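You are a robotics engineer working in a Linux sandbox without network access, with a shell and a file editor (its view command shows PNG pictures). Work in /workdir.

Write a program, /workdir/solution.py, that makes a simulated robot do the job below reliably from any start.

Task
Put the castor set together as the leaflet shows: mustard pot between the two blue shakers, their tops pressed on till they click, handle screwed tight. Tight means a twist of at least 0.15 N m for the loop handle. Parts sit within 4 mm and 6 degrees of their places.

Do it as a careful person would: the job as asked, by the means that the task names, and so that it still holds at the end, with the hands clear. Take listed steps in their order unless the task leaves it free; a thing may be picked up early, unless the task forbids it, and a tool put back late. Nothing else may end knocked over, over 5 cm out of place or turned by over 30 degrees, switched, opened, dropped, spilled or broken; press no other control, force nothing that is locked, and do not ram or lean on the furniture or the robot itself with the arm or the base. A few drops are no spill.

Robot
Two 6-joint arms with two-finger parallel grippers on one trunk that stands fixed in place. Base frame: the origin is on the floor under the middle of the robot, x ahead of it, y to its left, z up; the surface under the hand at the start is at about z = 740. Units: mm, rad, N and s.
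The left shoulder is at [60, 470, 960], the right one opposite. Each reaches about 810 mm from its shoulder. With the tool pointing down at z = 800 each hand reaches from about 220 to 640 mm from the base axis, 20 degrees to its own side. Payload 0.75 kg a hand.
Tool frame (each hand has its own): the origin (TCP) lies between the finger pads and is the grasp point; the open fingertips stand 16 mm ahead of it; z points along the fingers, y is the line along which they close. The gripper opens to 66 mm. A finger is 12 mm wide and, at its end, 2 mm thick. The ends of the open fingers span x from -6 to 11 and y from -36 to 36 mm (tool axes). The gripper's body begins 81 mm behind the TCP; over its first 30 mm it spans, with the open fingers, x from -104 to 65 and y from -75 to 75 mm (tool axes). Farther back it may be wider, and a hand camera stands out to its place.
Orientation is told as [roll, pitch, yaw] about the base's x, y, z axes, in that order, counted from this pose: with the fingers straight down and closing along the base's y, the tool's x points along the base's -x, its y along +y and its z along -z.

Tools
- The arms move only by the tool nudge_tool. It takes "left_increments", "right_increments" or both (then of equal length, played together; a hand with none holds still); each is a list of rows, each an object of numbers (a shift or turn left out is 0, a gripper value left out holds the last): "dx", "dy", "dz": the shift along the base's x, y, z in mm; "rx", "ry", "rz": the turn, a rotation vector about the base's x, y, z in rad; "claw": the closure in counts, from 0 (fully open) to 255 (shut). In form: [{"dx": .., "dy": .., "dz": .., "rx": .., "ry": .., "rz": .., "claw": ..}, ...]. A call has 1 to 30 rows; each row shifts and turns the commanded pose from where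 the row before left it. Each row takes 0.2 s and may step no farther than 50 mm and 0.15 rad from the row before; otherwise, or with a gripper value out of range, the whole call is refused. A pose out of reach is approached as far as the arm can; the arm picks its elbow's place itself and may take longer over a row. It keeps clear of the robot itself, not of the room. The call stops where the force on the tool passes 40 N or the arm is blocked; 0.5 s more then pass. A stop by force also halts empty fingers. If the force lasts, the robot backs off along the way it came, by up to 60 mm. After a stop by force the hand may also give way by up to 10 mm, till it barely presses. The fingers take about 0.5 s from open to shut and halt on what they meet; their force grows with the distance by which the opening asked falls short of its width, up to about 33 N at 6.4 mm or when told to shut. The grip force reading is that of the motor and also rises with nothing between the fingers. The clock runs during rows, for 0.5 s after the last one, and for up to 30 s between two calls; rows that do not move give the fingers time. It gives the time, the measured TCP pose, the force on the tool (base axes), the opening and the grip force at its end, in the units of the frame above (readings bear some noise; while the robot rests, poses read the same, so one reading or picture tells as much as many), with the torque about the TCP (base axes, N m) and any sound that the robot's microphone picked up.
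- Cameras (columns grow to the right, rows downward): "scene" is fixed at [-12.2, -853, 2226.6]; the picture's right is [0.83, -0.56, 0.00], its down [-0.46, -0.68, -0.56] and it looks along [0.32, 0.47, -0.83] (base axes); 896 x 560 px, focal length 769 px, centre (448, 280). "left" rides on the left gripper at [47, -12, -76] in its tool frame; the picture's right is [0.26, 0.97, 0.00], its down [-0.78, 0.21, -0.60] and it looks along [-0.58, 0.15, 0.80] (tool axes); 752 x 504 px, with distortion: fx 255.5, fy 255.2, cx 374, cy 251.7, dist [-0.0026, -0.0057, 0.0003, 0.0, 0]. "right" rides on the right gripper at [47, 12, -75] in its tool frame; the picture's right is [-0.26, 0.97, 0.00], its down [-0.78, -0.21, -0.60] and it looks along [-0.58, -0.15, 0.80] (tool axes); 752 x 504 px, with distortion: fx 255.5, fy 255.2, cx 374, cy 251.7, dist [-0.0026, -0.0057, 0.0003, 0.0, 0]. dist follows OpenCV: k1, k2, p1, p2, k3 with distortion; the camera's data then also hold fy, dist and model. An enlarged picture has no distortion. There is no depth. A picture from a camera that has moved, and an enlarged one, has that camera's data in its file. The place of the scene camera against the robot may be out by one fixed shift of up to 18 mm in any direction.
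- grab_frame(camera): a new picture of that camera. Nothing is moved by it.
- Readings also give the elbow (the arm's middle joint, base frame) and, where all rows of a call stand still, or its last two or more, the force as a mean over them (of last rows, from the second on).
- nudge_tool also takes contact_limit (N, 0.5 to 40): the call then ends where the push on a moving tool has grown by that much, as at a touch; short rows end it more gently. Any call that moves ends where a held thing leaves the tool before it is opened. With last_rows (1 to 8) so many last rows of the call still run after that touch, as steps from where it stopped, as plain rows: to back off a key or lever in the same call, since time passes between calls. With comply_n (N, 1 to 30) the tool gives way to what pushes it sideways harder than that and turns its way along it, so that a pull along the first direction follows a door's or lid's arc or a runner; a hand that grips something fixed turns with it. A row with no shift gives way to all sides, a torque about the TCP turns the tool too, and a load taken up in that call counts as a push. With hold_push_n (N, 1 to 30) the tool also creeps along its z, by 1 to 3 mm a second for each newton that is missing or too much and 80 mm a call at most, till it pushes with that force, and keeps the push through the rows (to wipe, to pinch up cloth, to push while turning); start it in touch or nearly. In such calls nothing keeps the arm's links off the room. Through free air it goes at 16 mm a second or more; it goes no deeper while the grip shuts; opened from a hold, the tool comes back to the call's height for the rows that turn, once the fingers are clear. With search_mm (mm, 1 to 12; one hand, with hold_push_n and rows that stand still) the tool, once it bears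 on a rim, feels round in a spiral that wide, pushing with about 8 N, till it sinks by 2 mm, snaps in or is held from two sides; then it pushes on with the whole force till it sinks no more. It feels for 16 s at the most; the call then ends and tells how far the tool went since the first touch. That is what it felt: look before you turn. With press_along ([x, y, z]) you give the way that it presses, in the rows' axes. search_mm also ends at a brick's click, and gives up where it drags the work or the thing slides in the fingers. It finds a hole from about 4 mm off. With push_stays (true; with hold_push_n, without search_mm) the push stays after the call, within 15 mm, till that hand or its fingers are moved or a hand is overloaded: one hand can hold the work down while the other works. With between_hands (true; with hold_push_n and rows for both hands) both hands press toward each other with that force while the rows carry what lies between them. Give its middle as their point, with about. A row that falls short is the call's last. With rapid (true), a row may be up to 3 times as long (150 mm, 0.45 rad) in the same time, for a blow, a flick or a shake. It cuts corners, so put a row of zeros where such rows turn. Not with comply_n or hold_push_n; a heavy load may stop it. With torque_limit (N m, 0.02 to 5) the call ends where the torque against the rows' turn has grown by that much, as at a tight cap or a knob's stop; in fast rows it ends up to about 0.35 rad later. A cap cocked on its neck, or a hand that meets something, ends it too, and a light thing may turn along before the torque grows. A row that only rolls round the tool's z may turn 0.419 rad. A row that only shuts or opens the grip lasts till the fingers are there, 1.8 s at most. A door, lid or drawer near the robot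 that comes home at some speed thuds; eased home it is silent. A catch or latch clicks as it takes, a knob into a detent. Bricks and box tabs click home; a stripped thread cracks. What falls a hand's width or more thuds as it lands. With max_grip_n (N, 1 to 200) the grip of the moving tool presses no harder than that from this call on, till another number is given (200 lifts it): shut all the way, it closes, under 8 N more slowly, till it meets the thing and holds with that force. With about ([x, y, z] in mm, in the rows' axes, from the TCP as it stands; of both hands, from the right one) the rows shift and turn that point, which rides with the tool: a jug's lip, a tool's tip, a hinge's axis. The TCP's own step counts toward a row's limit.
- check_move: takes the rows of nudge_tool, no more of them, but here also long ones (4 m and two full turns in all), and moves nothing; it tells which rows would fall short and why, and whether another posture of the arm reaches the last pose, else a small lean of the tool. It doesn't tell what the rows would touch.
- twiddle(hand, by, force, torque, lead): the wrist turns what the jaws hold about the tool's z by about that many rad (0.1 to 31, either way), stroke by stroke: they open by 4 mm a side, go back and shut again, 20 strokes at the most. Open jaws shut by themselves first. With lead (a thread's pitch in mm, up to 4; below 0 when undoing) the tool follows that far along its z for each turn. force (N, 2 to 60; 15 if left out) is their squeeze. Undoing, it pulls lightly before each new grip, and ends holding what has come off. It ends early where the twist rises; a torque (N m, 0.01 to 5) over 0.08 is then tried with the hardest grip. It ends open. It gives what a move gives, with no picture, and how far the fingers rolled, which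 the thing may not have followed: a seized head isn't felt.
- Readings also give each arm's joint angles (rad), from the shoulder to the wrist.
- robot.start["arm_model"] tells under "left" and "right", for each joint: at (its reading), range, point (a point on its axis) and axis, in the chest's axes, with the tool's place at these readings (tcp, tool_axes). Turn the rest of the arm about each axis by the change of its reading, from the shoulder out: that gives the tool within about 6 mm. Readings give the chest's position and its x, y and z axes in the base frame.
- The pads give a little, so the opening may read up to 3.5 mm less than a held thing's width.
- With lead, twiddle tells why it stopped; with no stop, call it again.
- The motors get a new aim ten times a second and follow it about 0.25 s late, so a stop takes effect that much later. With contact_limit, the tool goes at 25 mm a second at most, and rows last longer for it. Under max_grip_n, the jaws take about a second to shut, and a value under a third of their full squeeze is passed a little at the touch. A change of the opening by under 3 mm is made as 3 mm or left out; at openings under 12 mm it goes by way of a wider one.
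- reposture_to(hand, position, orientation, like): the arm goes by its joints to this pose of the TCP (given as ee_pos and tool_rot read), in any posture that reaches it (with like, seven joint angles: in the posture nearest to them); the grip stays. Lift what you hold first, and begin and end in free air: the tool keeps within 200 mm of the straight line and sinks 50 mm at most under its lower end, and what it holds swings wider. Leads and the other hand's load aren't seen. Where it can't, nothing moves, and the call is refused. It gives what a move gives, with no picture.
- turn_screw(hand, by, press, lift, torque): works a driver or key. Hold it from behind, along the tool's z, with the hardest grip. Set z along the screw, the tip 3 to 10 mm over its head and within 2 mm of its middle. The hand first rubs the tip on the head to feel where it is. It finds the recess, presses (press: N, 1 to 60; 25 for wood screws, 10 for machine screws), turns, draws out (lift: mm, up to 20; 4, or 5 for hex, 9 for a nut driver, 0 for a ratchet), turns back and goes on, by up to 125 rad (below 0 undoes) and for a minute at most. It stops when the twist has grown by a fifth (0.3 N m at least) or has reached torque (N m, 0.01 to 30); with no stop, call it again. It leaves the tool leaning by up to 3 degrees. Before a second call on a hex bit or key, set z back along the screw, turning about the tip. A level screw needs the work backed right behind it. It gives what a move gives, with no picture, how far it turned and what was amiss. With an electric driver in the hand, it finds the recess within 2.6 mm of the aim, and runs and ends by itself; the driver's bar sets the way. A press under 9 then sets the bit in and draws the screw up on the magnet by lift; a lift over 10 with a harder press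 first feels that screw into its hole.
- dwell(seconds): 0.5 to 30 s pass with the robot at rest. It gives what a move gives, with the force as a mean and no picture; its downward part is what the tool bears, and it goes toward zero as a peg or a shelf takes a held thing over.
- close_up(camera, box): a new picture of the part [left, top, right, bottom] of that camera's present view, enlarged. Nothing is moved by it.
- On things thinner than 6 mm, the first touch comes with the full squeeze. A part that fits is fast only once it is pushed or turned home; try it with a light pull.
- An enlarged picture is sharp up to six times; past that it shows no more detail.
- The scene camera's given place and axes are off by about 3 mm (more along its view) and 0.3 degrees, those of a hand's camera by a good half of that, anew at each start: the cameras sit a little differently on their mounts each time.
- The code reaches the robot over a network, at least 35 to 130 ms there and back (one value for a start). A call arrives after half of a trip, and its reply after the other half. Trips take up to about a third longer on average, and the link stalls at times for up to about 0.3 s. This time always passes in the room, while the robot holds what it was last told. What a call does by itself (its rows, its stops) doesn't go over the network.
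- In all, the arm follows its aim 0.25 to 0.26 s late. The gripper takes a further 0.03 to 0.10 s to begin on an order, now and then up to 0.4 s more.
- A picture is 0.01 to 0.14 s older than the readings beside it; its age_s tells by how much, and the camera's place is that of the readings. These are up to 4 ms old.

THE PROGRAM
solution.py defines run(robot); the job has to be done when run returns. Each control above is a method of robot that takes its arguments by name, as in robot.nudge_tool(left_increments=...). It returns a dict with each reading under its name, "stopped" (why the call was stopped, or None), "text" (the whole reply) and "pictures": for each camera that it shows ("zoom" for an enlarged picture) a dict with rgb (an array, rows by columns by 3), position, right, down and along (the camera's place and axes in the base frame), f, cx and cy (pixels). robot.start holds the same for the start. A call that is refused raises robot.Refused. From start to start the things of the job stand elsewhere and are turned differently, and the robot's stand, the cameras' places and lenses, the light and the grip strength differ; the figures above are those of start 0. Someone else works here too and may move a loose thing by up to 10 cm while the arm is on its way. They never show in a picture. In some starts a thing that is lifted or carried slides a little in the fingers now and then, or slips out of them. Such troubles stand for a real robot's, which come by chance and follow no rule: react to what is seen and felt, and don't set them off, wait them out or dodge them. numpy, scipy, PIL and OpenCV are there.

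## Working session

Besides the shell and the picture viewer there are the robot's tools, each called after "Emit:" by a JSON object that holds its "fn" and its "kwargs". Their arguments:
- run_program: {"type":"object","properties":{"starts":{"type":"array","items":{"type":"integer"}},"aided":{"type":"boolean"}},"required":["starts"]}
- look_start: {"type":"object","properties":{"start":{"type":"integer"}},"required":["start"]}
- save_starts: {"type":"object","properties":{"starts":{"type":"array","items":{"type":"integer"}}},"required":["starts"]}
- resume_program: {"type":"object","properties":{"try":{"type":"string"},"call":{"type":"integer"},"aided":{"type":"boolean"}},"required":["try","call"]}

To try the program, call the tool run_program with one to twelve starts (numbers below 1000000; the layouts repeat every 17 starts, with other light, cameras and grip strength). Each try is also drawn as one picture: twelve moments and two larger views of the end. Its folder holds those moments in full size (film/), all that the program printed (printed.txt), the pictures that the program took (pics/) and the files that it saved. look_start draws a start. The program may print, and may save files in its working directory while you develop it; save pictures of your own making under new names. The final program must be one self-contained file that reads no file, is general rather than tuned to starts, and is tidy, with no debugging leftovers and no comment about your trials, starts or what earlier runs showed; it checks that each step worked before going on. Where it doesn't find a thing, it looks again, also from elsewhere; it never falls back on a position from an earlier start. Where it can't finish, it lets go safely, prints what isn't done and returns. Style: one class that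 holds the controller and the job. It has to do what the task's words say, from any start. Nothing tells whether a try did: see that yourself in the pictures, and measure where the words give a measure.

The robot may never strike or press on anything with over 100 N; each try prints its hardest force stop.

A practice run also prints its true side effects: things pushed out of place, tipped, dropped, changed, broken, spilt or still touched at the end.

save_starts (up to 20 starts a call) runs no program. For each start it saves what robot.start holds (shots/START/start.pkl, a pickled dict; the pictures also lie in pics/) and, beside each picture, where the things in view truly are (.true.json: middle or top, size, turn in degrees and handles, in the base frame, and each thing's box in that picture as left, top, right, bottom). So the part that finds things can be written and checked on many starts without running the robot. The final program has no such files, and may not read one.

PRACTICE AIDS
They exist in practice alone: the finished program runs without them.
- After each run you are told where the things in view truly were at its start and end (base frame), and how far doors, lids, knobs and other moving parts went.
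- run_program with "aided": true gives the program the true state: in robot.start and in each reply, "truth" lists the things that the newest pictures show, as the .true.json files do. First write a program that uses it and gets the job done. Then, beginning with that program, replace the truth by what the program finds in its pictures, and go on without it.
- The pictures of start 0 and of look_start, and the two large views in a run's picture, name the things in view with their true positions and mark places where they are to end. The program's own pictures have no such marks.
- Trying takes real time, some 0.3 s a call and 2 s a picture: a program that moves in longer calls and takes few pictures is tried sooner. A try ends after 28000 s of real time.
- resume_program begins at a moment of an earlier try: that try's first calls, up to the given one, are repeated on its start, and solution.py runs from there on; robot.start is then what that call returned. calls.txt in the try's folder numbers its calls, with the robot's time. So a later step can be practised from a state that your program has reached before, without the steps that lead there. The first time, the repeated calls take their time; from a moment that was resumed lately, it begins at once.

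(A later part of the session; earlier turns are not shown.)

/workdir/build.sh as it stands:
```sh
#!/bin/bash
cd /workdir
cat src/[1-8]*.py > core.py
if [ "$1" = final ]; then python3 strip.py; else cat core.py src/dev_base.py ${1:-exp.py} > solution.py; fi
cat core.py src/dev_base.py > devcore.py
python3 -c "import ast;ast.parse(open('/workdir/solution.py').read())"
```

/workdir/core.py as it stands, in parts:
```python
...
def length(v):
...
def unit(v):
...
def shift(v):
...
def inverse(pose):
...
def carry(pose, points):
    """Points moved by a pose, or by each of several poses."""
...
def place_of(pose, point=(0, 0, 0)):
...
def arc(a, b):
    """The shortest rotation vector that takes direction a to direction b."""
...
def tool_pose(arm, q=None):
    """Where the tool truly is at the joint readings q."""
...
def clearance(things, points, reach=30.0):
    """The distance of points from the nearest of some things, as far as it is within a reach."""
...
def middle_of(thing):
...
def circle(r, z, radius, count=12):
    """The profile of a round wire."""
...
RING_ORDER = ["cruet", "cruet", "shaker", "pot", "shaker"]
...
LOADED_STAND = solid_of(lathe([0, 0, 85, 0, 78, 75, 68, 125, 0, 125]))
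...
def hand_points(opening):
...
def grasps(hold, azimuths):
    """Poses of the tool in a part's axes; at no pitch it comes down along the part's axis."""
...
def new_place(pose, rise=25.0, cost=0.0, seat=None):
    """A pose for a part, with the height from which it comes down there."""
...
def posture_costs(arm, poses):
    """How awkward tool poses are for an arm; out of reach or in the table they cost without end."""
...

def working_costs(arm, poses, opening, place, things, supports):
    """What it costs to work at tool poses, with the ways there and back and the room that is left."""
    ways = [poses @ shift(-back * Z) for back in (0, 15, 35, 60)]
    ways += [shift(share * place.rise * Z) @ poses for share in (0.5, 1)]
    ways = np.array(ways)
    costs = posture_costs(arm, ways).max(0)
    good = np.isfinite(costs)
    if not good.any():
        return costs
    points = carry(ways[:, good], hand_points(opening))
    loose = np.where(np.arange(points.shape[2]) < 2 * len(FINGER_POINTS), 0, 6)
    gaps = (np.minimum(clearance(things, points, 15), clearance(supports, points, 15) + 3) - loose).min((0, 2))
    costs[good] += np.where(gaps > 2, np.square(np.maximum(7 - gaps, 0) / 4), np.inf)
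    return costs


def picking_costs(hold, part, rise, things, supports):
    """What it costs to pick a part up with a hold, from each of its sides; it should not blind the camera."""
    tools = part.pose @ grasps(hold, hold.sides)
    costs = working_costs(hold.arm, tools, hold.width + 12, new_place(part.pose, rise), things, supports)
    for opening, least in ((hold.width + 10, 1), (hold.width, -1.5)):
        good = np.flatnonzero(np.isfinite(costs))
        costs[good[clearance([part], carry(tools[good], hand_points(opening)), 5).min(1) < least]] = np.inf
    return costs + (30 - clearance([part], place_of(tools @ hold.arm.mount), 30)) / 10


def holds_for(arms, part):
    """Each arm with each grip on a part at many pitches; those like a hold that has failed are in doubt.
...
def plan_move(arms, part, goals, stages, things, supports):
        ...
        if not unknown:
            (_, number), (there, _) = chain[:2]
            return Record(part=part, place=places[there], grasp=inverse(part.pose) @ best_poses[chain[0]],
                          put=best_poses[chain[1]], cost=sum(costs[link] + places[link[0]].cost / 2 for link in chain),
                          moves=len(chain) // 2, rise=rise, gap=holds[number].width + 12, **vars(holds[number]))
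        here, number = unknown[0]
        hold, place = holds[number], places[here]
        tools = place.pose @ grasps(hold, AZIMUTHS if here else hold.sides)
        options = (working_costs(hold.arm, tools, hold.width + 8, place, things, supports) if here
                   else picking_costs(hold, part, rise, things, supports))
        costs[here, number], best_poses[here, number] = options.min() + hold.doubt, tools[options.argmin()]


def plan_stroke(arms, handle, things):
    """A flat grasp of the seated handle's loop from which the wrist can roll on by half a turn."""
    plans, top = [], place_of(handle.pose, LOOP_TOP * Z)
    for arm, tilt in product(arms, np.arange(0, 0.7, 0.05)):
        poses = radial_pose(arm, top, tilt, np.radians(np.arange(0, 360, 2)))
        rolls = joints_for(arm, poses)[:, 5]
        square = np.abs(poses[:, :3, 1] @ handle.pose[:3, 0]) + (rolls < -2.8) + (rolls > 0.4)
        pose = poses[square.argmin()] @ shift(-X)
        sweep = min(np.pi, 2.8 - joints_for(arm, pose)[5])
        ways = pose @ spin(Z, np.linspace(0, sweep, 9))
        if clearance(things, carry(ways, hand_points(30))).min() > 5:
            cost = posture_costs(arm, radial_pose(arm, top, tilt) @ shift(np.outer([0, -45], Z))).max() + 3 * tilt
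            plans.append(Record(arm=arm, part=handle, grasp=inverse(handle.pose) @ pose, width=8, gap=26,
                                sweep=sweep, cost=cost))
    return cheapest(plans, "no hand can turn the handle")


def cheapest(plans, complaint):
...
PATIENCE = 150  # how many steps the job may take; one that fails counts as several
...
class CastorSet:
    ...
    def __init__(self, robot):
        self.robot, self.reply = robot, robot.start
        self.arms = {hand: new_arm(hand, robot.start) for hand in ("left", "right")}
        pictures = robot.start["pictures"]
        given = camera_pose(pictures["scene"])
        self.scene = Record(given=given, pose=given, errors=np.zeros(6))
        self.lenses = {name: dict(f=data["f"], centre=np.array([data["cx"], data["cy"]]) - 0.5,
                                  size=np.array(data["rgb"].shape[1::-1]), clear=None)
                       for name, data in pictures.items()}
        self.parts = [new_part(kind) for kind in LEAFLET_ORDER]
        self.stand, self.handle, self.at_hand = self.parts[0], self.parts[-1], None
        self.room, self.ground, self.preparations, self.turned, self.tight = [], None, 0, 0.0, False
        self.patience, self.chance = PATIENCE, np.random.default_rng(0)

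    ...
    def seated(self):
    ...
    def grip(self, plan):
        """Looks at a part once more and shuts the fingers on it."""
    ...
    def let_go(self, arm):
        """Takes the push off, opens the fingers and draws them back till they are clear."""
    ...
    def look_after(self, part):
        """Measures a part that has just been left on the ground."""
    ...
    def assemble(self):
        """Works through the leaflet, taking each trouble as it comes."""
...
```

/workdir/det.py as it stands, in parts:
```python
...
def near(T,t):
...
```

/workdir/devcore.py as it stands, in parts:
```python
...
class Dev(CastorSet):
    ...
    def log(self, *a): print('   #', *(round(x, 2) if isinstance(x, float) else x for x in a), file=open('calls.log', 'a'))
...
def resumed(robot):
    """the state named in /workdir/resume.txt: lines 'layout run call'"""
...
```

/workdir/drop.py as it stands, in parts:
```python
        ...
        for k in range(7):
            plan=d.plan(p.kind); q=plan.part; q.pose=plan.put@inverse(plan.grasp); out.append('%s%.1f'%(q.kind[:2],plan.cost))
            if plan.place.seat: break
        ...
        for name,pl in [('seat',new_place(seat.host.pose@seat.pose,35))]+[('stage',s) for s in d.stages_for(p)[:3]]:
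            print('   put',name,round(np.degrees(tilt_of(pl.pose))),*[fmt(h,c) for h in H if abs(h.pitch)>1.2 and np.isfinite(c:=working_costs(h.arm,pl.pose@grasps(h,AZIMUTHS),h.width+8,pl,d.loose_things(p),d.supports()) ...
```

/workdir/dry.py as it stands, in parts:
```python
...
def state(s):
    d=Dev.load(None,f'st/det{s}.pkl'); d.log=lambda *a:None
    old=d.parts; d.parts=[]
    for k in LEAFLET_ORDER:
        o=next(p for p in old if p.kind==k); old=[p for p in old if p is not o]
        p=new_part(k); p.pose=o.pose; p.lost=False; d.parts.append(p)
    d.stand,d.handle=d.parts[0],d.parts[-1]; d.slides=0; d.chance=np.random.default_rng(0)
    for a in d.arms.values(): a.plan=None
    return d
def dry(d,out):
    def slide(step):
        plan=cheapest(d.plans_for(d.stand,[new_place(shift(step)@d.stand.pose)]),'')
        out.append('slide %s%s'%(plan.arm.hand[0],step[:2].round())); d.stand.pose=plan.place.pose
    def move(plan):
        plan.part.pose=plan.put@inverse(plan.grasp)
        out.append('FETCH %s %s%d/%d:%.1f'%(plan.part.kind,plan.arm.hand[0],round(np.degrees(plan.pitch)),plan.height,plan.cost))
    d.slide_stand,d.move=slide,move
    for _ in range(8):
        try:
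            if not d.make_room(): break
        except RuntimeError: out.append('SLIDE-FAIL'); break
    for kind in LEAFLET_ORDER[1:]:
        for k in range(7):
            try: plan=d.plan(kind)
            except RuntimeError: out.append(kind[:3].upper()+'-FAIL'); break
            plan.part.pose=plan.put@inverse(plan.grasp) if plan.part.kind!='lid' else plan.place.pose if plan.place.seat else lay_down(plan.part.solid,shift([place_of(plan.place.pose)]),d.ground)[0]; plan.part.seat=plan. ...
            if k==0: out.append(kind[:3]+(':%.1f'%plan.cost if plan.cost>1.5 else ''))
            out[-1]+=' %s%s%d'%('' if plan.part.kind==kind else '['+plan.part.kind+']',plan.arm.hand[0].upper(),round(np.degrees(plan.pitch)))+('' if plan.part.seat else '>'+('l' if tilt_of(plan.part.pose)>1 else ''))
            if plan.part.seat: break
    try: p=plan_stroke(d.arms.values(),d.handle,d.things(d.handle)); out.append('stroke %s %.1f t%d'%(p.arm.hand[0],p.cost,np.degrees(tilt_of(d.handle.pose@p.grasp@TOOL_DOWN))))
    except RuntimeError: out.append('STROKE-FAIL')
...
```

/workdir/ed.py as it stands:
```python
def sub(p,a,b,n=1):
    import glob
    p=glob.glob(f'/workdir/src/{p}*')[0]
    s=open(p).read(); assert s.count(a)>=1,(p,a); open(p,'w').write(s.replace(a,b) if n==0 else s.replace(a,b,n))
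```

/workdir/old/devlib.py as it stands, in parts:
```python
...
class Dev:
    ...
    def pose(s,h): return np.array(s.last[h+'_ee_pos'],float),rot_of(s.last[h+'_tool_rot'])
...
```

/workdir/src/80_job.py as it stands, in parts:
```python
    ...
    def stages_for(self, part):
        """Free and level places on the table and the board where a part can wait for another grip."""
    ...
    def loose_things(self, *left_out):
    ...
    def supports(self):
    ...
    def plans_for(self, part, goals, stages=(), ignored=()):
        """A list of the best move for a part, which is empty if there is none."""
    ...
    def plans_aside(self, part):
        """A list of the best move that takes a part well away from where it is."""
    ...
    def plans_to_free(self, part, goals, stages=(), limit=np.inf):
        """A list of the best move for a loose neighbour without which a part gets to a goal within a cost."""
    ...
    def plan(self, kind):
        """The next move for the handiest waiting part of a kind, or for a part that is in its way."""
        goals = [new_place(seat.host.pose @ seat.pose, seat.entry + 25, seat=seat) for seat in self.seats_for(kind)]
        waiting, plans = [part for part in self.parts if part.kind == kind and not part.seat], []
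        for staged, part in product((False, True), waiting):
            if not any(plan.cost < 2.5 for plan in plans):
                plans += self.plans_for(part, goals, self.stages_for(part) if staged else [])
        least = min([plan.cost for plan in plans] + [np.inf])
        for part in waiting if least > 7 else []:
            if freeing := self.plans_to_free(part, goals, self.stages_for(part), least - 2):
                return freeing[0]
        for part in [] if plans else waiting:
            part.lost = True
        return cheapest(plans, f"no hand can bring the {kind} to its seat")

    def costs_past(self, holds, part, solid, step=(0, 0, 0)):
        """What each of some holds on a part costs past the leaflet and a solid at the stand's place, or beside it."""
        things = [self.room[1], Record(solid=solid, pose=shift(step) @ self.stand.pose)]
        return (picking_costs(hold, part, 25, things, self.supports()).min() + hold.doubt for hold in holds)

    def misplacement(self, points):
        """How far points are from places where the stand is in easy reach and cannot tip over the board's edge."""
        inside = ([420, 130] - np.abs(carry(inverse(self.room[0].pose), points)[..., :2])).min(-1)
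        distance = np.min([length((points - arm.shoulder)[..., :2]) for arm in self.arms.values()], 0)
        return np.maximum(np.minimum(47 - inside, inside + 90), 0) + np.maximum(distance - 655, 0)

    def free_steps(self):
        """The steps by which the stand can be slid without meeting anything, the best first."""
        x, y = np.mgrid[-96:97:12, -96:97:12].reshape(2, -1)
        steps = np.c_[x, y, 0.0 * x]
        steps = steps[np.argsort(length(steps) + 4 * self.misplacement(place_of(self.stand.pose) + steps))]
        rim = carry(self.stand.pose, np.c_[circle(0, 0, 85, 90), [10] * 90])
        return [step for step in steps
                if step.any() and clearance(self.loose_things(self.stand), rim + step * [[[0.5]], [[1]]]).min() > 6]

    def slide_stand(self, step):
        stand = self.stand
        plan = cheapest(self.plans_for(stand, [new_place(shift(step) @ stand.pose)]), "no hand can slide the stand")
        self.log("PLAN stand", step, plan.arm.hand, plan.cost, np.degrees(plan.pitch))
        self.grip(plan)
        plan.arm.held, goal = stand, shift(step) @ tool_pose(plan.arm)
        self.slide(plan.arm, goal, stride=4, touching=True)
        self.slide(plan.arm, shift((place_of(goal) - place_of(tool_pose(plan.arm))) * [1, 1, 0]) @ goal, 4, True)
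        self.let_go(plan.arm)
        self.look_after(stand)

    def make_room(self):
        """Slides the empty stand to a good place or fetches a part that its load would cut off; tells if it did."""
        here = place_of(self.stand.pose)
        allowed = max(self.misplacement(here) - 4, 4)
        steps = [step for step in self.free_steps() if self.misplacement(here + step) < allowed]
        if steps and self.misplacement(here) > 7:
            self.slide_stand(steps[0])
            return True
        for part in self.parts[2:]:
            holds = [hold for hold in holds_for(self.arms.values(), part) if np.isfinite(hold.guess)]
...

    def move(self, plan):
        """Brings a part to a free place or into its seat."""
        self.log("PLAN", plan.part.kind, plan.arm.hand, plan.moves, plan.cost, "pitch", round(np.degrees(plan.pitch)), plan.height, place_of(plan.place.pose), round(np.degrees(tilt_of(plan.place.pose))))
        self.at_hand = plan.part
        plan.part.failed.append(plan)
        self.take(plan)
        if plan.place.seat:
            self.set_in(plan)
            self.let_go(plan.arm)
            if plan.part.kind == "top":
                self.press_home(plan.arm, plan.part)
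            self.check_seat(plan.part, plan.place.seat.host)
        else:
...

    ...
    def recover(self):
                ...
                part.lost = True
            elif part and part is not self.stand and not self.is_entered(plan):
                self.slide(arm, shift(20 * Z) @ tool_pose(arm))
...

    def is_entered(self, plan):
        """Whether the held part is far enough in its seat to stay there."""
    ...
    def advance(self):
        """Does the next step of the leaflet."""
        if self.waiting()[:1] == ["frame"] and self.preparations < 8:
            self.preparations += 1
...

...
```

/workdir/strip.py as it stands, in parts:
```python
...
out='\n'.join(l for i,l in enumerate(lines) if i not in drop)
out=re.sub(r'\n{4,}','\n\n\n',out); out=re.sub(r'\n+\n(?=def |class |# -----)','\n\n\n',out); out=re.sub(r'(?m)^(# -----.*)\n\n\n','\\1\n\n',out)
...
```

```bash
cd /workdir; cat > t1.py <<'E'
from ed import sub
s=open('src/80_job.py').read()
a=s.index('    def costs_past'); b=s.index('    def move(self, plan)')
new='''    def costs_past(self, holds, part, solid, step=(0, 0, 0)):
        """What each of some holds on a part costs past the leaflet and a solid at the stand's place, or beside it."""
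        things = [self.room[1], Record(solid=solid, pose=shift(step) @ self.stand.pose)]
        return (picking_costs(hold, part, 25, things, self.supports()).min() + hold.doubt for hold in holds)

    def open_holds(self, part):
        """The holds by which a part could be picked up if no other part were near."""
        return (hold for hold in holds_for(self.arms.values(), part) if np.isfinite(hold.guess)
                and np.isfinite(picking_costs(hold, part, 25, [self.room[1]], self.supports())).any())

    def misplacement(self, points):
        """How far points are from places where the stand is in easy reach and cannot tip over the board's edge."""
        inside = ([420, 130] - np.abs(carry(inverse(self.room[0].pose), points)[..., :2])).min(-1)
        distance = np.min([length((points - arm.shoulder)[..., :2]) for arm in self.arms.values()], 0)
        return np.maximum(np.minimum(47 - inside, inside + 90), 0) + np.maximum(distance - 655, 0)

    def free_steps(self):
        """The steps by which the stand gets to a good or a better place without meeting anything, the best first."""
        here, offsets = place_of(self.stand.pose), np.r_[-180:-83:24, -72:-11:12, 0:73:12, 84:181:24]
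        ways = np.array(list(product(offsets, offsets, [0])))[:, None] * np.c_[[0.25, 0.5, 0.75, 1]]
        before, after = max(self.misplacement(here), 8), self.misplacement(here + ways)
        good = np.flatnonzero((after.max(1) < before) & (after[:, -1] < before - 4) & ways.any((1, 2)))
        rim = carry(self.stand.pose, np.c_[circle(0, 0, 85, 90), [10] * 90])
        things = self.loose_things(self.stand, *self.seated())
        return [way[-1] for way in ways[good[np.argsort(length(ways[good, -1]) + 4 * after[good, -1])]]
                if clearance(things, rim + way[:, None]).min() > 6]

    def slide_stand(self, step):
        """Drags the stand with all that is on it."""
        load = [self.stand] + self.seated()
        plan = plan_drag(self.arms.values(), load, step, self.loose_things(*load), self.supports())
        self.log("PLAN stand", step, plan.part.kind, plan.arm.hand, plan.cost, np.degrees(plan.pitch))
        self.grip(plan)
        arm, goal = plan.arm, shift(step) @ plan.start
        self.slide(arm, goal, stride=4, touching=True)
        self.slide(arm, shift((place_of(goal) - place_of(tool_pose(arm))) * [1, 1, 0]) @ goal, 4, True)
        for part in load:
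            part.pose = shift((place_of(tool_pose(arm)) - place_of(plan.start)) * [1, 1, 0]) @ part.pose
        self.let_go(arm)
        if self.seated():
            self.stand.lost = True
        else:
            self.look_after(self.stand)

    def slide_clear(self, part):
        """Slides the stand aside if that opens the way to a part; tells if it did."""
        holds, steps = list(self.open_holds(part)), [np.zeros(3)] + self.free_steps()
        solid = LOADED_STAND if self.seated() else self.stand.solid
        step = min(steps, key=lambda step: length(step) / 30
                   + min(self.costs_past(holds, part, solid, 0.8 * step), default=np.inf))
        if step.any():
            self.slide_stand(step)
        return step.any()

    def make_room(self):
        """Slides the empty stand to a good place or fetches a part that its load would cut off; tells if it did."""
        if self.misplacement(place_of(self.stand.pose)) > 7 and (steps := self.free_steps()):
            self.slide_stand(steps[0])
            return True
        for part in self.parts[2:]:
            if any(map(np.isfinite, self.costs_past(self.open_holds(part), part, LOADED_STAND))):
                continue
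            if plans := self.plans_aside(part) or self.plans_to_free(part, self.stages_for(part)):
                self.move(plans[0])
                return True
            if self.slide_clear(part):
                return True
        return False

'''
open('src/80_job.py','w').write(s[:a]+new+s[b:])
sub('80','''        for part in [] if plans else waiting:
            part.lost = True
''','''        self.stuck = [] if plans else waiting
        for part in self.stuck:
            part.lost = True
''')
sub('80','''        """Does the next step of the leaflet."""
''','''        """Does the next step of the leaflet, or makes way for it."""
        stuck, self.stuck = self.stuck, []
        if any(self.slide_clear(part) for part in stuck if not part.seat):
            return
''')
sub('60','self.stand, self.handle, self.at_hand = self.parts[0], self.parts[-1], None','self.stand, self.handle, self.at_hand, self.stuck = self.parts[0], self.parts[-1], None, []')
sub('80','elif part and part is not self.stand and not self.is_entered(plan):','elif part and not self.is_entered(plan):')
sub('55','''def plan_stroke(''','''def plan_drag(arms, load, step, things, supports):
    """A grasp by which the stand, the first of a load, is dragged by a step; a bottle for that should be in front."""
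    plans = []
    for part in (part for part in load if part.kind in ("stand", "frame", *RING_ORDER)):
        offset = (place_of(part.pose) - place_of(load[0].pose))[:2]
        swerve = (length(offset) - offset @ unit(step[:2])) / 10
        neighbours = things + [other for other in load if other is not part]
        for hold in (hold for hold in holds_for(arms, part) if np.isfinite(hold.guess)):
            tools, opening = part.pose @ grasps(hold, hold.sides), hold.width + 12
            costs = picking_costs(hold, part, 0, neighbours, supports) + hold.doubt + swerve
            for share in (0.5, 1):
                costs += working_costs(hold.arm, shift(share * step) @ tools, opening, 0, things, supports) / 2
            plans.append(Record(part=part, grasp=inverse(part.pose) @ tools[costs.argmin()], cost=costs.min(),
                                gap=opening, **vars(hold)))
    return cheapest(plans, "no hand can slide the stand")


def plan_stroke(''')
sub('55','def working_costs(arm, poses, opening, place, things, supports):','def working_costs(arm, poses, opening, rise, things, supports):')
sub('55','shift(share * place.rise * Z) @ poses','shift(share * rise * Z) @ poses')
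sub('55','hold.width + 12, new_place(part.pose, rise), things, supports)','hold.width + 12, rise, things, supports)')
sub('55','hold.width + 8, place, things, supports)','hold.width + 8, place.rise, things, supports)')
E
python3 t1.py; ./build.sh; sed -i 's/h.width+8,pl,/h.width+8,pl.rise,/' drop.py
python3 - <<'E'
s=open('/workdir/dry.py').read()
s=s.replace("""        plan=cheapest(d.plans_for(d.stand,[new_place(shift(step)@d.stand.pose)]),'')
        out.append('slide %s%s'%(plan.arm.hand[0],step[:2].round())); d.stand.pose=plan.place.pose
""","""        fake_slide(d,step,out)
""")
s=s.replace("def dry(d,out):","""def fake_slide(d,step,out):
    load=[d.stand]+d.seated(); plan=plan_drag(d.arms.values(),load,step,d.loose_things(*load),d.supports())
    off=(place_of(plan.part.pose)-place_of(d.stand.pose))*[1,1,0]
    out.append('slide %s%s %s%d:%.1f a%d'%(plan.arm.hand[0],step[:2].round(),plan.part.kind,round(np.degrees(plan.pitch)),plan.cost,np.degrees(length(arc(off,step)))))
    for p in load: p.pose=shift(step)@p.pose
def dry(d,out):""")
s=s.replace("d.slides=0;","d.stuck=[];")
open('/workdir/dry.py','w').write(s)
E
export OMP_NUM_THREADS=1 OPENBLAS_NUM_THREADS=1
cat > t.py <<'E'
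from dry import *
d=Dev.load(None,'runs/040_start88/state_652.pkl'); d.log=lambda *a:None
p=d.parts[-2]; out=[]
d.slide_stand=lambda step: fake_slide(d,step,out)
t0=time.time(); print(len(d.free_steps()), d.slide_clear(p), out, time.time()-t0)
pl=d.plan('lid'); print(pl.arm.hand,pl.cost,pl.moves)
E
python3 t.py & python3 dry.py 3 4 6 8 11 12 | cut -c1-200; wait
```

```text
111 True ['slide r[  0. -48.] cruet20:0.4 a18'] 29.408984184265137
left 1.6172925096032276 1
3 4s slide r[36.  0.] stand-20:0.1 a0|fra L-40|cru R40|cru R50|sha R-10|sha R-70|pot R-20|sto R-30|sto:5.8 R-90>l R40|top R10|top R-20|lid R-50|han L-40|stroke r 1.1 t17
4 6s slide r[24.  0.] stand-20:0.1 a0|fra L-30|cru R-60|cru [pot]R30> R-140>l R40|sha R10|sha:1.8 R-40|pot L-20|sto R-20|sto R-30|top R10|top R-40|lid R-30|han:3.7 L-70|stroke r 1.3 t20
6 10s slide l[-48.   0.] stand-10:0.0 a0|FETCH cruet l-98/22:7.9|fra L0|cru R-40|cru R-70|sha:2.2 R50|sha:3.0 L40|pot:2.7 R-10> L-10|sto R-90|sto R-40|top R-50|top L-50|lid:2.5 R0> L-10|han L-50|strok
8 4s slide r[36.  0.] stand-10:0.0 a0|FETCH lid r-40/26:1.6|slide r[12.  0.] stand-20:0.1 a0|fra L-30|cru:1.6 R-64|cru L-40|sha R-10|sha:1.6 R-60|pot R-20|sto R20|sto R-30|top R0|top R-30|lid R-20|han
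11 5s slide l[48.  0.] stand-10:0.0 a0|fra L-20|cru L-50|cru:5.1 L-112>l R40|sha:1.6 R-60|sha:3.6 R-10> L-10|pot R-40|sto R-40|sto R-40|top R-20|top:3.2 R0> L-10|lid:3.7 R-70> R-40|han:4.4 L-90>l L-50
12 6s fra L-30|cru L60|cru [pot]R-20> R-94>l L40|sha:1.8 R50|sha:4.0 R-20> L-70|pot L-40|sto R40|sto R50|top R-50|top:3.5 R0> L-20|lid:2.6 R-50|han:2.0 L60|stroke l 1.8 t28
```

```bash
cd /workdir; export OMP_NUM_THREADS=1 OPENBLAS_NUM_THREADS=1
python3 - <<'E'
s=open('/workdir/drop.py').read()
s=s.replace("""            plan=d.plan(p.kind); q=plan.part;""","""            try: plan=d.plan(p.kind)
            except RuntimeError:
                p.lost=False; d.slide_stand=lambda step: fake_slide(d,step,out)
                if d.slide_clear(p): continue
                raise
            q=plan.part;""")
open('/workdir/drop.py','w').write(s)
E
(timeout 560 python3 drop.py 0 130 > o1.txt &  timeout 560 python3 drop.py 130 260 > o2.txt; wait); cat o1.txt o2.txt | wc -l; grep -hE "slide|FAIL|LOOP" o1.txt o2.txt
```

```text
260
63 7 stopper 93 [367.  85. 750.] set 5 edge 36 slide l[24. 24.] cruet-10:0.1 a4 st6.4 st0.9
68 7 stopper 93 [529.  22. 759.] set 3 edge -125 slide l[36. 72.] frame20:0.2 a0 st7.1 st1.1
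73 15 stopper 93 [ 586. -249.  759.] set 2 edge -96 slide r[-48.  48.] frame0:0.3 a0 st6.1 st0.9
95 7 stopper 93 [604.  59. 759.] set 37 edge -59 slide l[-12. 156.] frame20:0.2 a0 st1.0
105 2 top 180 [585. -36. 760.] set 19 edge -69 slide l[-24.  60.] cruet-20:0.1 a1 to5.2 to0.7
118 5 handle 95 [501. 349. 757.] set 99 edge -105 FAIL
169 16 stopper 93 [648. -87. 750.] set 7 edge 23 slide l[-24.  24.] shaker-70:1.3 a6 st14.3 st1.0
186 0 stopper 93 [621.   2. 759.] set 39 edge -13 slide l[-24.  24.] cruet-10:0.1 a7 st3.2
213 1 top 180 [587.  28. 760.] set 5 edge -67 slide l[-12.  72.] cruet-10:0.1 a10 to5.8 to0.7
234 7 top 0 [586.  70. 760.] set 24 edge -77 slide l[-12. -60.] pot-20:0.2 a2 to2.3
256 7 top 92 [598.  55. 764.] set 39 edge -65 slide l[-12. 156.] cruet0:0.3 a18 to1.2
```

```bash
cd /workdir; export OMP_NUM_THREADS=1 OPENBLAS_NUM_THREADS=1
cat > t.py <<'E'
import sys; sys.argv=['','118','119']
exec(open('drop.py').read())
print(place_of(inverse(d.room[0].pose),middle_of(p)), p.pose.round(2), clearance(d.supports(),carry(p.pose,p.solid.edges[:,0])).min())
for h in holds_for(d.arms.values(),p):
    if h.guess<0.5:
        tools=p.pose@grasps(h,h.sides); pc=posture_costs(h.arm,tools); t=tools[pc.argmin()]
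        print(h.arm.hand,h.height,round(np.degrees(h.pitch)),round(pc.min(),2),'sup',clearance(d.supports(),carry(t,hand_points(h.width+12))).min().round(1),'self',clearance([p],carry(t,hand_points(h.width+10))).min().round(1),clearance([p],carry(t,hand_points(h.width))).min().round(1))
E
python3 t.py; ./lg 040_start96 | grep -nE "handle" | cut -c1-200 | head -30
```

```text
118 5 handle 95 [501. 349. 757.] set 99 edge -105 FAIL
[-331.7  -24.7    7.8] [[ -0.1  -0.1  -1.  558.9]
 [ -1.    0.    0.1 344.1]
 [ -0.    1.   -0.1 762. ]
 [  0.    0.    0.    1. ]] -0.59984136
left 90.5 -80 0.12 sup -2.6 self 5.9 1.0
left 90.5 80 0.08 sup -2.6 self 5.9 1.0
left 90.5 90 0.0 sup -2.0 self 5.9 1.0
left 90.5 100 0.0 sup -1.9 self 5.9 1.0
left 90.5 110 0.02 sup -2.6 self 5.8 0.9
left 90.5 120 0.06 sup -2.9 self 5.8 0.8
left 90.5 130 0.14 sup -3.1 self 5.8 0.8
left 33 -110 0.37 sup -2.5 self 8.4 3.4
left 33 -100 0.26 sup -2.5 self 8.5 3.5
left 33 -90 0.13 sup -2.3 self 8.5 3.5
left 33 -80 0.05 sup -3.4 self 8.3 3.5
left 33 -70 0.19 sup -2.7 self 8.2 3.3
left 33 -60 0.35 sup -2.9 self 7.4 3.1
left 33 60 0.35 sup -2.3 self 8.1 3.1
left 33 70 0.18 sup -2.6 self 8.1 3.1
left 33 80 0.02 sup -3.0 self 8.3 3.4
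left 33 90 0.0 sup -3.6 self 8.5 3.5
left 33 100 0.0 sup -3.3 self 8.3 3.5
left 33 110 0.02 sup -2.8 self 7.4 3.5
14:# where it was handle 0.01 0.05 0.06 0.05 0.09 0.06 0.05 0.07 0.01 0.01 0.01 0.01 0.01 0.01 0.01
207:# PLAN handle left 2 4.42 pitch -70 33 [550. 395. 749.] 0
208:# before grasp handle 0.48 1255 [-0.7 -0.7  1.5] [-16.3   5.7   1.1] [733, 734, 735]
209:# held handle 0.53 416 [-1.7 -0.9  0.6] [ 0.1 -0.7  0. ] [747, 748]
212:# where it was handle 0.04 0.0 0.0 0.0 0.0 0.0 0.0 0.0 0.04 0.06 0.04 0.06 0.04 0.04 0.05
213:# TROUBLE no hand can bring the handle to its seat 
214:# where it was handle 0.37 0.0 0.0 0.0 0.0 0.0 0.0 0.0 0.37 0.28 0.26 0.28 0.26 0.28 0.29
215:# PLAN handle left 2 6.03 pitch 110 33 [519.1 464.7 759.1] 94
216:# before grasp handle 0.53 809 [ 0.6  0.3 -0.2] [-0.1  0.   0.2] [794, 795]
217:# held handle 0.62 363 [ 0.  -1.   0.4] [ 0.3 -0.5 -0.2] [809]
224:# PLAN handle left 1 0.42 pitch 50 33 [460.8  45.1 817.9] 0
225:# before grasp handle 0.5 407 [ 0.7 -1.6  2.1] [-0.6  1.3 -0.4] [838]
227:# held handle 0.5 277 [1.3 1.1 0.3] [ 0.5 -0.2  0. ] [846]
230:# held handle 0.49 719 [-0.5 -0.4  0.4] [-0.3  0.1 -0.1] [848, 850]
235:# held handle 0.48 716 [-0.5  0.3 -0.6] [-0.2 -0.6 -0.5] [864, 865]
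238:# check handle 0.46 [ 0.1 -0.4 -0.6] 0.16 [869, 870]
241:# before grasp handle 0.46 1146 [0.3 0.4 0.9] [-0.   0.   1.4] [875, 876, 877]
244:# before grasp handle 0.47 1092 [ 0.2  0.2 -0.4] [ 0.   0.  -3.3] [907, 908, 909]
247:# before grasp handle 0.48 1080 [ 0.5 -0.5 -0.8] [ 0.   0.  -2.2] [937, 938, 939]
250:# before grasp handle 0.49 1121 [ 0.4 -0.2 -0.7] [ 0.   0.  -2.6] [973, 974, 975]
253:# before grasp handle 0.49 1128 [ 0.2 -0.1 -0.6] [ 0.   0.  -2.5] [1005, 1006, 1007]
256:# before grasp handle 0.48 1126 [ 0.3 -0.4 -0.6] [ 0.   0.  -2.6] [1036, 1037, 1038]
259:# before grasp handle 0.46 1095 [-0.9  1.  -0.7] [ 0.   0.  -2.4] [1066, 1067, 1068]
```

```bash
cd /workdir; export OMP_NUM_THREADS=1 OPENBLAS_NUM_THREADS=1
(timeout 570 python3 syn.py 0 100 > o1.txt &  timeout 570 python3 syn.py 100 200 > o2.txt; wait); cat o1.txt o2.txt | wc -l; grep -hE "FAIL" o1.txt o2.txt | cut -c1-260; cat o1.txt o2.txt | grep -oE "slide [lr]\[[^]]*\]" | sed 's/slide .//' | sort | uniq -c | sort -k1,1nr | tr '\n' ' '
```

```text
196
23 5s slide l[48.  0.] stand-20:0.1 a0|fra L-20|cru L-30|cru R30|sha R-10|sha:1.7 R30|pot R30|sto R-10|sto R-20|top R-10|top R30|lid R-30|HAN-FAIL|STROKE-FAIL
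64 8s slide r[-24. -24.] stand-50:0.5 a0|fra:2.8 L0> R-40|cru R-20|cru R-30|sha:2.3 R30|sha:4.1 R0> L-60|POT-FAIL|sto R-80|sto R-20|top R-50|top:3.6 R0> L-50|LID-FAIL|han:4.6 L50> R-30|stroke r 2.0 t34
76 7s fra L-20|cru:1.8 R60|cru L-40|sha:1.8 L-40|sha:4.7 R40> L-20|pot:3.2 R-30> L-30|sto:2.5 R-70|STO-FAIL|top L-20|top L30|lid:2.4 L50|han L-50|stroke l 1.0 t17
106 25s fra L-30|cru L40|cru L62|sha:3.4 L30|sha:5.3 R-30> L30|POT-FAIL|sto [pot]R-30> R-58> L-20|STO-FAIL|top L40|top:2.5 L-60|LID-FAIL|han:2.0 L-50|stroke l 1.8 t31
133 9s slide r[-36. -24.] stand50:0.6 a0|fra:2.3 L-50|cru R-20|cru:4.8 L-106>l R40|sha:2.8 R30|sha:3.3 R30|POT-FAIL|sto R-20|sto R30|top R-50|top:2.6 R30|LID-FAIL|han:1.6 L-60|stroke r 1.9 t31
     13 [48.  0.]       8 [36.  0.]       7 [60.  0.]       6 [24.  0.]       3 [12.  0.]       2 [-12. -12.]       2 [-24.  12.]       2 [-24. -12.]       1 [ 0. 12.]       1 [ 36. -24.]       1 [-12.  12.]       1 [-12.  24.]       1 [-24.   0.]       1 [-24. -24.]       1 [-36. -24.]       1 [-60.  12.]       1 [-72.   0.]       1 [24. 12.]       1 [36. 12.]       1 [36. 36.] 
```

```bash
cd /workdir; echo "3 040_start88 652" >> resume.txt; cat > exp2.py <<'E'
def run(robot):
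    d = resumed(robot); d.stuck = []; d.patience = PATIENCE
    d.assemble()
E
./build.sh exp2.py; sed -n 650,654p runs/040_start88/calls.txt | cut -c1-120
```

```text
650 945.6 s close_up
651 949.0 s nudge_tool
652 949.0 s close_up
653 956.2 s dwell
654 958.5 s nudge_tool
```

Emit:
{"fn": "resume_program", "kwargs": {"try": "040_start88", "call": 652}}

```text
start 88: the program ran to its end; ended at 1597 s after 379 calls; force stops 0; side effects: none; picture: runs/041_start88/film.png
truly, at the start (base frame, mm): castor stand middle [451.0, -59.0, 787.0], turned -87.0 degrees; ring frame middle [565.0, 157.0, 761.0], turned -90.0 degrees; red cruet middle [658.0, -192.0, 795.0], turned -16.0 degrees; glass stopper middle [598.0, -429.0, 758.0], turned -92.0 degrees; red cruet middle [634.0, -30.0, 795.0], turned -129.0 degrees; glass stopper middle [645.0, -287.0, 769.0], turned -97.0 degrees; blue shaker middle [568.0, -188.0, 786.0], turned -90.0 degrees; blue shaker middle [567.0, -258.0, 786.0], turned -90.0 degrees; yellow mustard pot middle [645.0, -348.0, 778.0], turned 57.0 degrees; mustard lid middle [625.0, -102.0, 765.0], turned 3.0 degrees; shaker top middle [498.0, -188.0, 760.0], turned -90.0 degrees; shaker top middle [484.0, -278.0, 760.0], turned -126.0 degrees; loop handle middle [571.0, 302.0, 805.0], turned -90.0 degrees; purple felt board middle [569.0, -43.0, 752.0], turned -90.0 degrees
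truly, at the end (base frame, mm): castor stand middle [491.0, -102.0, 787.0], turned -88.0 degrees; ring frame middle [487.0, -99.0, 803.0], turned -134.0 degrees; red cruet middle [440.0, -129.0, 809.0], turned 20.0 degrees; glass stopper middle [502.0, -160.0, 863.0], turned -8.0 degrees; red cruet middle [501.0, -160.0, 809.0], turned -70.0 degrees; glass stopper middle [441.0, -129.0, 863.0], turned -49.0 degrees; blue shaker middle [451.0, -62.0, 800.0], turned -67.0 degrees; blue shaker middle [547.0, -112.0, 800.0], turned 1.0 degrees; yellow mustard pot middle [516.0, -51.0, 792.0], turned 91.0 degrees; mustard lid middle [516.0, -51.0, 830.0], turned -15.0 degrees; shaker top middle [451.0, -62.0, 839.0], turned -47.0 degrees; shaker top middle [547.0, -112.0, 839.0], turned 169.0 degrees; loop handle middle [491.0, -102.0, 871.0], turned 166.0 degrees
Trouble: no hand can bring the lid to its seat
The castor set is put together.
```

```bash
cd /workdir; ./lg 041_start88 | head -40 | cut -c1-220; ./lg 041_start88 670 700 | cut -c1-170
```

```text
# TROUBLE no hand can bring the lid to its seat 
# where it was lid 0.52 0.31
# PLAN stand [  0. -48.   0.] cruet right 0.35 20.0
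# before grasp cruet 0.39 560 [-0.4 -1.2 -0.4] [-0.  -0.  -0.4] [680, 681, 682]
# doubt pot right 0.12 313 [-10.8   2.3   0.8] [696]
# doubt top right 0.64 219 [ 6.  -1.2 -0.1] [696]
# doubt frame left 0.13 1477 [ 0.4  2.3 -1.2] [697]
# doubt shaker left 0.38 237 [ 6.5 -1.1  0.8] [697]
# doubt top left 0.6 230 [11.1  8.  -3.6] [697]
# follow 2 0.71 [ 8.7  6.3 -0.2] -8.22 None
# where it was stand 0.45
# where it was frame 0.39
#   seat [-0.2 -1.1  1. ] 0.73
# where it was shaker 0.43
#   seat [-0.8 -0.7  1.1] 0.43
# where it was pot 0.53
#   seat [ 0.4 -1.2  0.3] 0.62
# where it was top 0.56
#   seat [-0.1  0.1  0.7] 0.33
# where it was top 0.54
#   seat [ 0.  -0.   0.8] 0.19
# PLAN lid left 1 1.63 pitch -60 26 [522.2 -50.9 815.7] 0
# before grasp lid 0.46 245 [ 1.1 -1.9 -1. ] [ 0.  0. -0.] [718]
# host pot 0.57 457 [-0.6  0.9 -0.2]
# held lid 0.42 367 [ 1.3 -0.2 -3.7] [ 0.1  1.4 -0.1] [725, 726]
# height 39.27
# host pot 0.52 364 [ 0.1  0.  -0.1]
# held lid 0.44 372 [ 0.2  0.2 -0. ] [-0.   0.6  0. ] [728, 729]
# height 13.55
# lowered 0 [-0.9  1.7 -1.2]
# lowered -2 [-0.3  0.7 -0.8]
# host pot 0.48 249 [ 0.  -0.  -0.2]
# held lid 0.49 341 [ 0.6  0.2 -0.1] [ 0.1  1.3 -0.1] [740, 741]
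# height -1.13
# host pot 0.5 264 [-0.5  1.   0. ]
# check lid 0.43 [-1.2  2.2 -1.8] 2.8 [745, 746]
#   seat [-0.6  2.3 -2.8] 2.8
# PLAN handle left 1 0.64 pitch 50 33 [495.  -99.5 818. ] 0
# before grasp handle 0.44 833 [0.2 0.2 0. ] [ 0.   0.  -0.4] [752, 753]
# host stand 0.42 285 [-0.4 -0.3 -0.5]
670 nudge left=12 993.8 [357.6 102.4 987.4] F [10.3, -15.0, 2.3] T [0.24, 0.2, 0.09] w 31.3 0.0 
672 nudge left=30 1000.5 [ 587.    85.1 1012. ] F [-26.0, 17.9, -9.1] T [-0.08, -0.3, 0.03] w 31.3 0.0 
673 nudge left=8 1002.7 [ 609.    95.  1010.4] F [-28.7, 18.0, -9.2] T [-0.02, -0.27, -0.01] w 31.3 0.1 
675 nudge left=7 1004.8 [575.  117.7 945.5] F [26.9, -15.1, 0.3] T [0.21, 0.21, -0.17] w 31.3 0.1 
   # where it was lid 0.52 0.31
   # CHECKPOINT  676 cpu 6 MB 176 20:02
   # PLAN stand [  0. -48.   0.] cruet right 0.35 20.0
677 nudge right=2 max_grip_n=200 1035.8 [ 296.4 -508.  1021. ] F [-1.3, -1.2, -3.4] T [0.06, -0.42, 0.05] w 30.9 0.0 
678 nudge right=30 1042.4 [ 494.  -108.4  943.3] F [-13.0, -13.5, -0.8] T [-0.26, 0.33, -0.2] w 30.9 0.0 
679 nudge right=5 1044.0 [ 492.3 -109.9  888.7] F [-4.4, -3.8, 4.1] T [-0.28, 0.25, -0.15] w 30.9 0.1 
   # before grasp cruet 0.39 560 [-0.4 -1.2 -0.4] [-0.  -0.  -0.4] [680, 681, 682]
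683 nudge right=3 1045.5 [ 491.9 -110.2  877.7] F [-12.5, -13.5, -0.6] T [0.21, -0.25, 0.16] w 30.9 0.0 
   # settled 1 0.55 [ 0.3  0.1 -1.1]
684 nudge right=6 1047.2 [ 498.7 -111.9  855.6] F [-12.6, -11.6, 2.4] T [-0.36, 0.16, -0.13] w 30.9 0.0 
685 nudge right=3 1048.4 [ 502.6 -110.3  852.9] F [-4.6, -4.3, 3.6] T [-0.25, 0.29, -0.18] w 30.9 0.0 
686 nudge right=3 1049.6 [ 501.8 -110.   852.4] F [-0.1, 0.0, 2.5] T [0.1, -0.13, 0.08] w 30.9 0.0 
687 nudge right=3 1050.7 [ 501.  -110.3  851.9] F [-6.3, -6.5, 1.4] T [0.2, -0.3, 0.19] w 30.9 0.1 
   # settled 3 0.54 [ 0.   0.4 -0.8]
688 nudge right=2 max_grip_n=200 1051.9 [ 500.  -111.2  852. ] F [-12.8, -13.5, 0.3] T [0.31, -0.34, 0.19] w 21.1 27.9 
689 nudge right=16 1055.7 [ 490.3 -145.4  852.7] F [12.8, 22.1, -3.3] T [0.11, 0.27, -0.09] w 21.1 27.5 
690 nudge right=12 1058.6 [ 498.5 -158.8  852.8] F [3.0, 13.6, -4.6] T [0.58, -0.07, 0.14] w 21.1 27.5 
691 nudge right=7 1060.6 [ 497.5 -158.3  852.7] F [11.9, 11.0, 2.4] T [-0.22, 0.2, -0.12] w 20.9 28.2 
692 nudge right=2 max_grip_n=200 1062.3 [ 497.2 -158.8  852.4] F [3.7, 2.7, -1.0] T [0.15, -0.2, 0.11] w 28.9 0.0 
693 nudge right=9 1064.6 [ 483.7 -160.7  878.5] F [12.1, 9.9, -4.7] T [0.25, -0.33, 0.09] w 28.9 0.1 
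   # doubt pot right 0.12 313 [-10.8   2.3   0.8] [696]
   # doubt top right 0.64 219 [ 6.  -1.2 -0.1] [696]
   # doubt frame left 0.13 1477 [ 0.4  2.3 -1.2] [697]
   # doubt shaker left 0.38 237 [ 6.5 -1.1  0.8] [697]
   # doubt top left 0.6 230 [11.1  8.  -3.6] [697]
   # unchecked
699 nudge left=10 1068.3 [ 492.4  145.1 1023. ] F [20.5, -10.3, 2.3] T [0.04, -0.22, 0.22] w 31.3 0.1 
```

View /workdir/runs/041_start88/film.png

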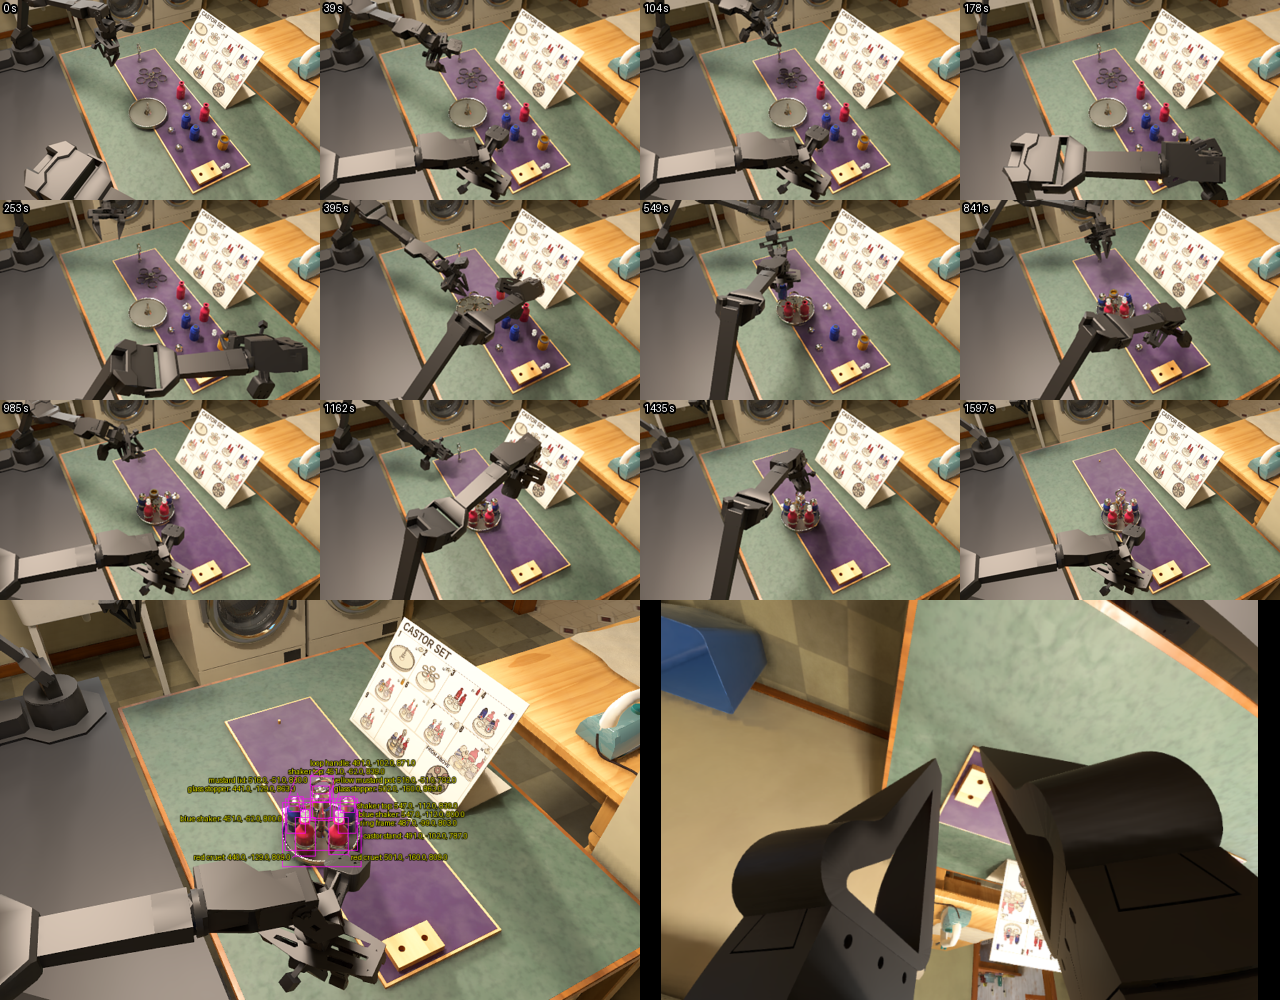

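```bash
cd /workdir; python3 - <<'E'
from ed import sub
sub('80','''        if self.seated():
            self.stand.lost = True
''','''        if self.seated():
            self.slide(arm, tool_pose(arm) @ shift(-25 * Z))
            self.stand.lost = True
''')
E
./build.sh; tail -3 solution.py; cp -r src old/src_run042
```

```text
    return Dev.load(robot, f'/workdir/runs/{found[0]}/state_{found[1]}.pkl')
def run(robot):
    Dev(robot).assemble()
```

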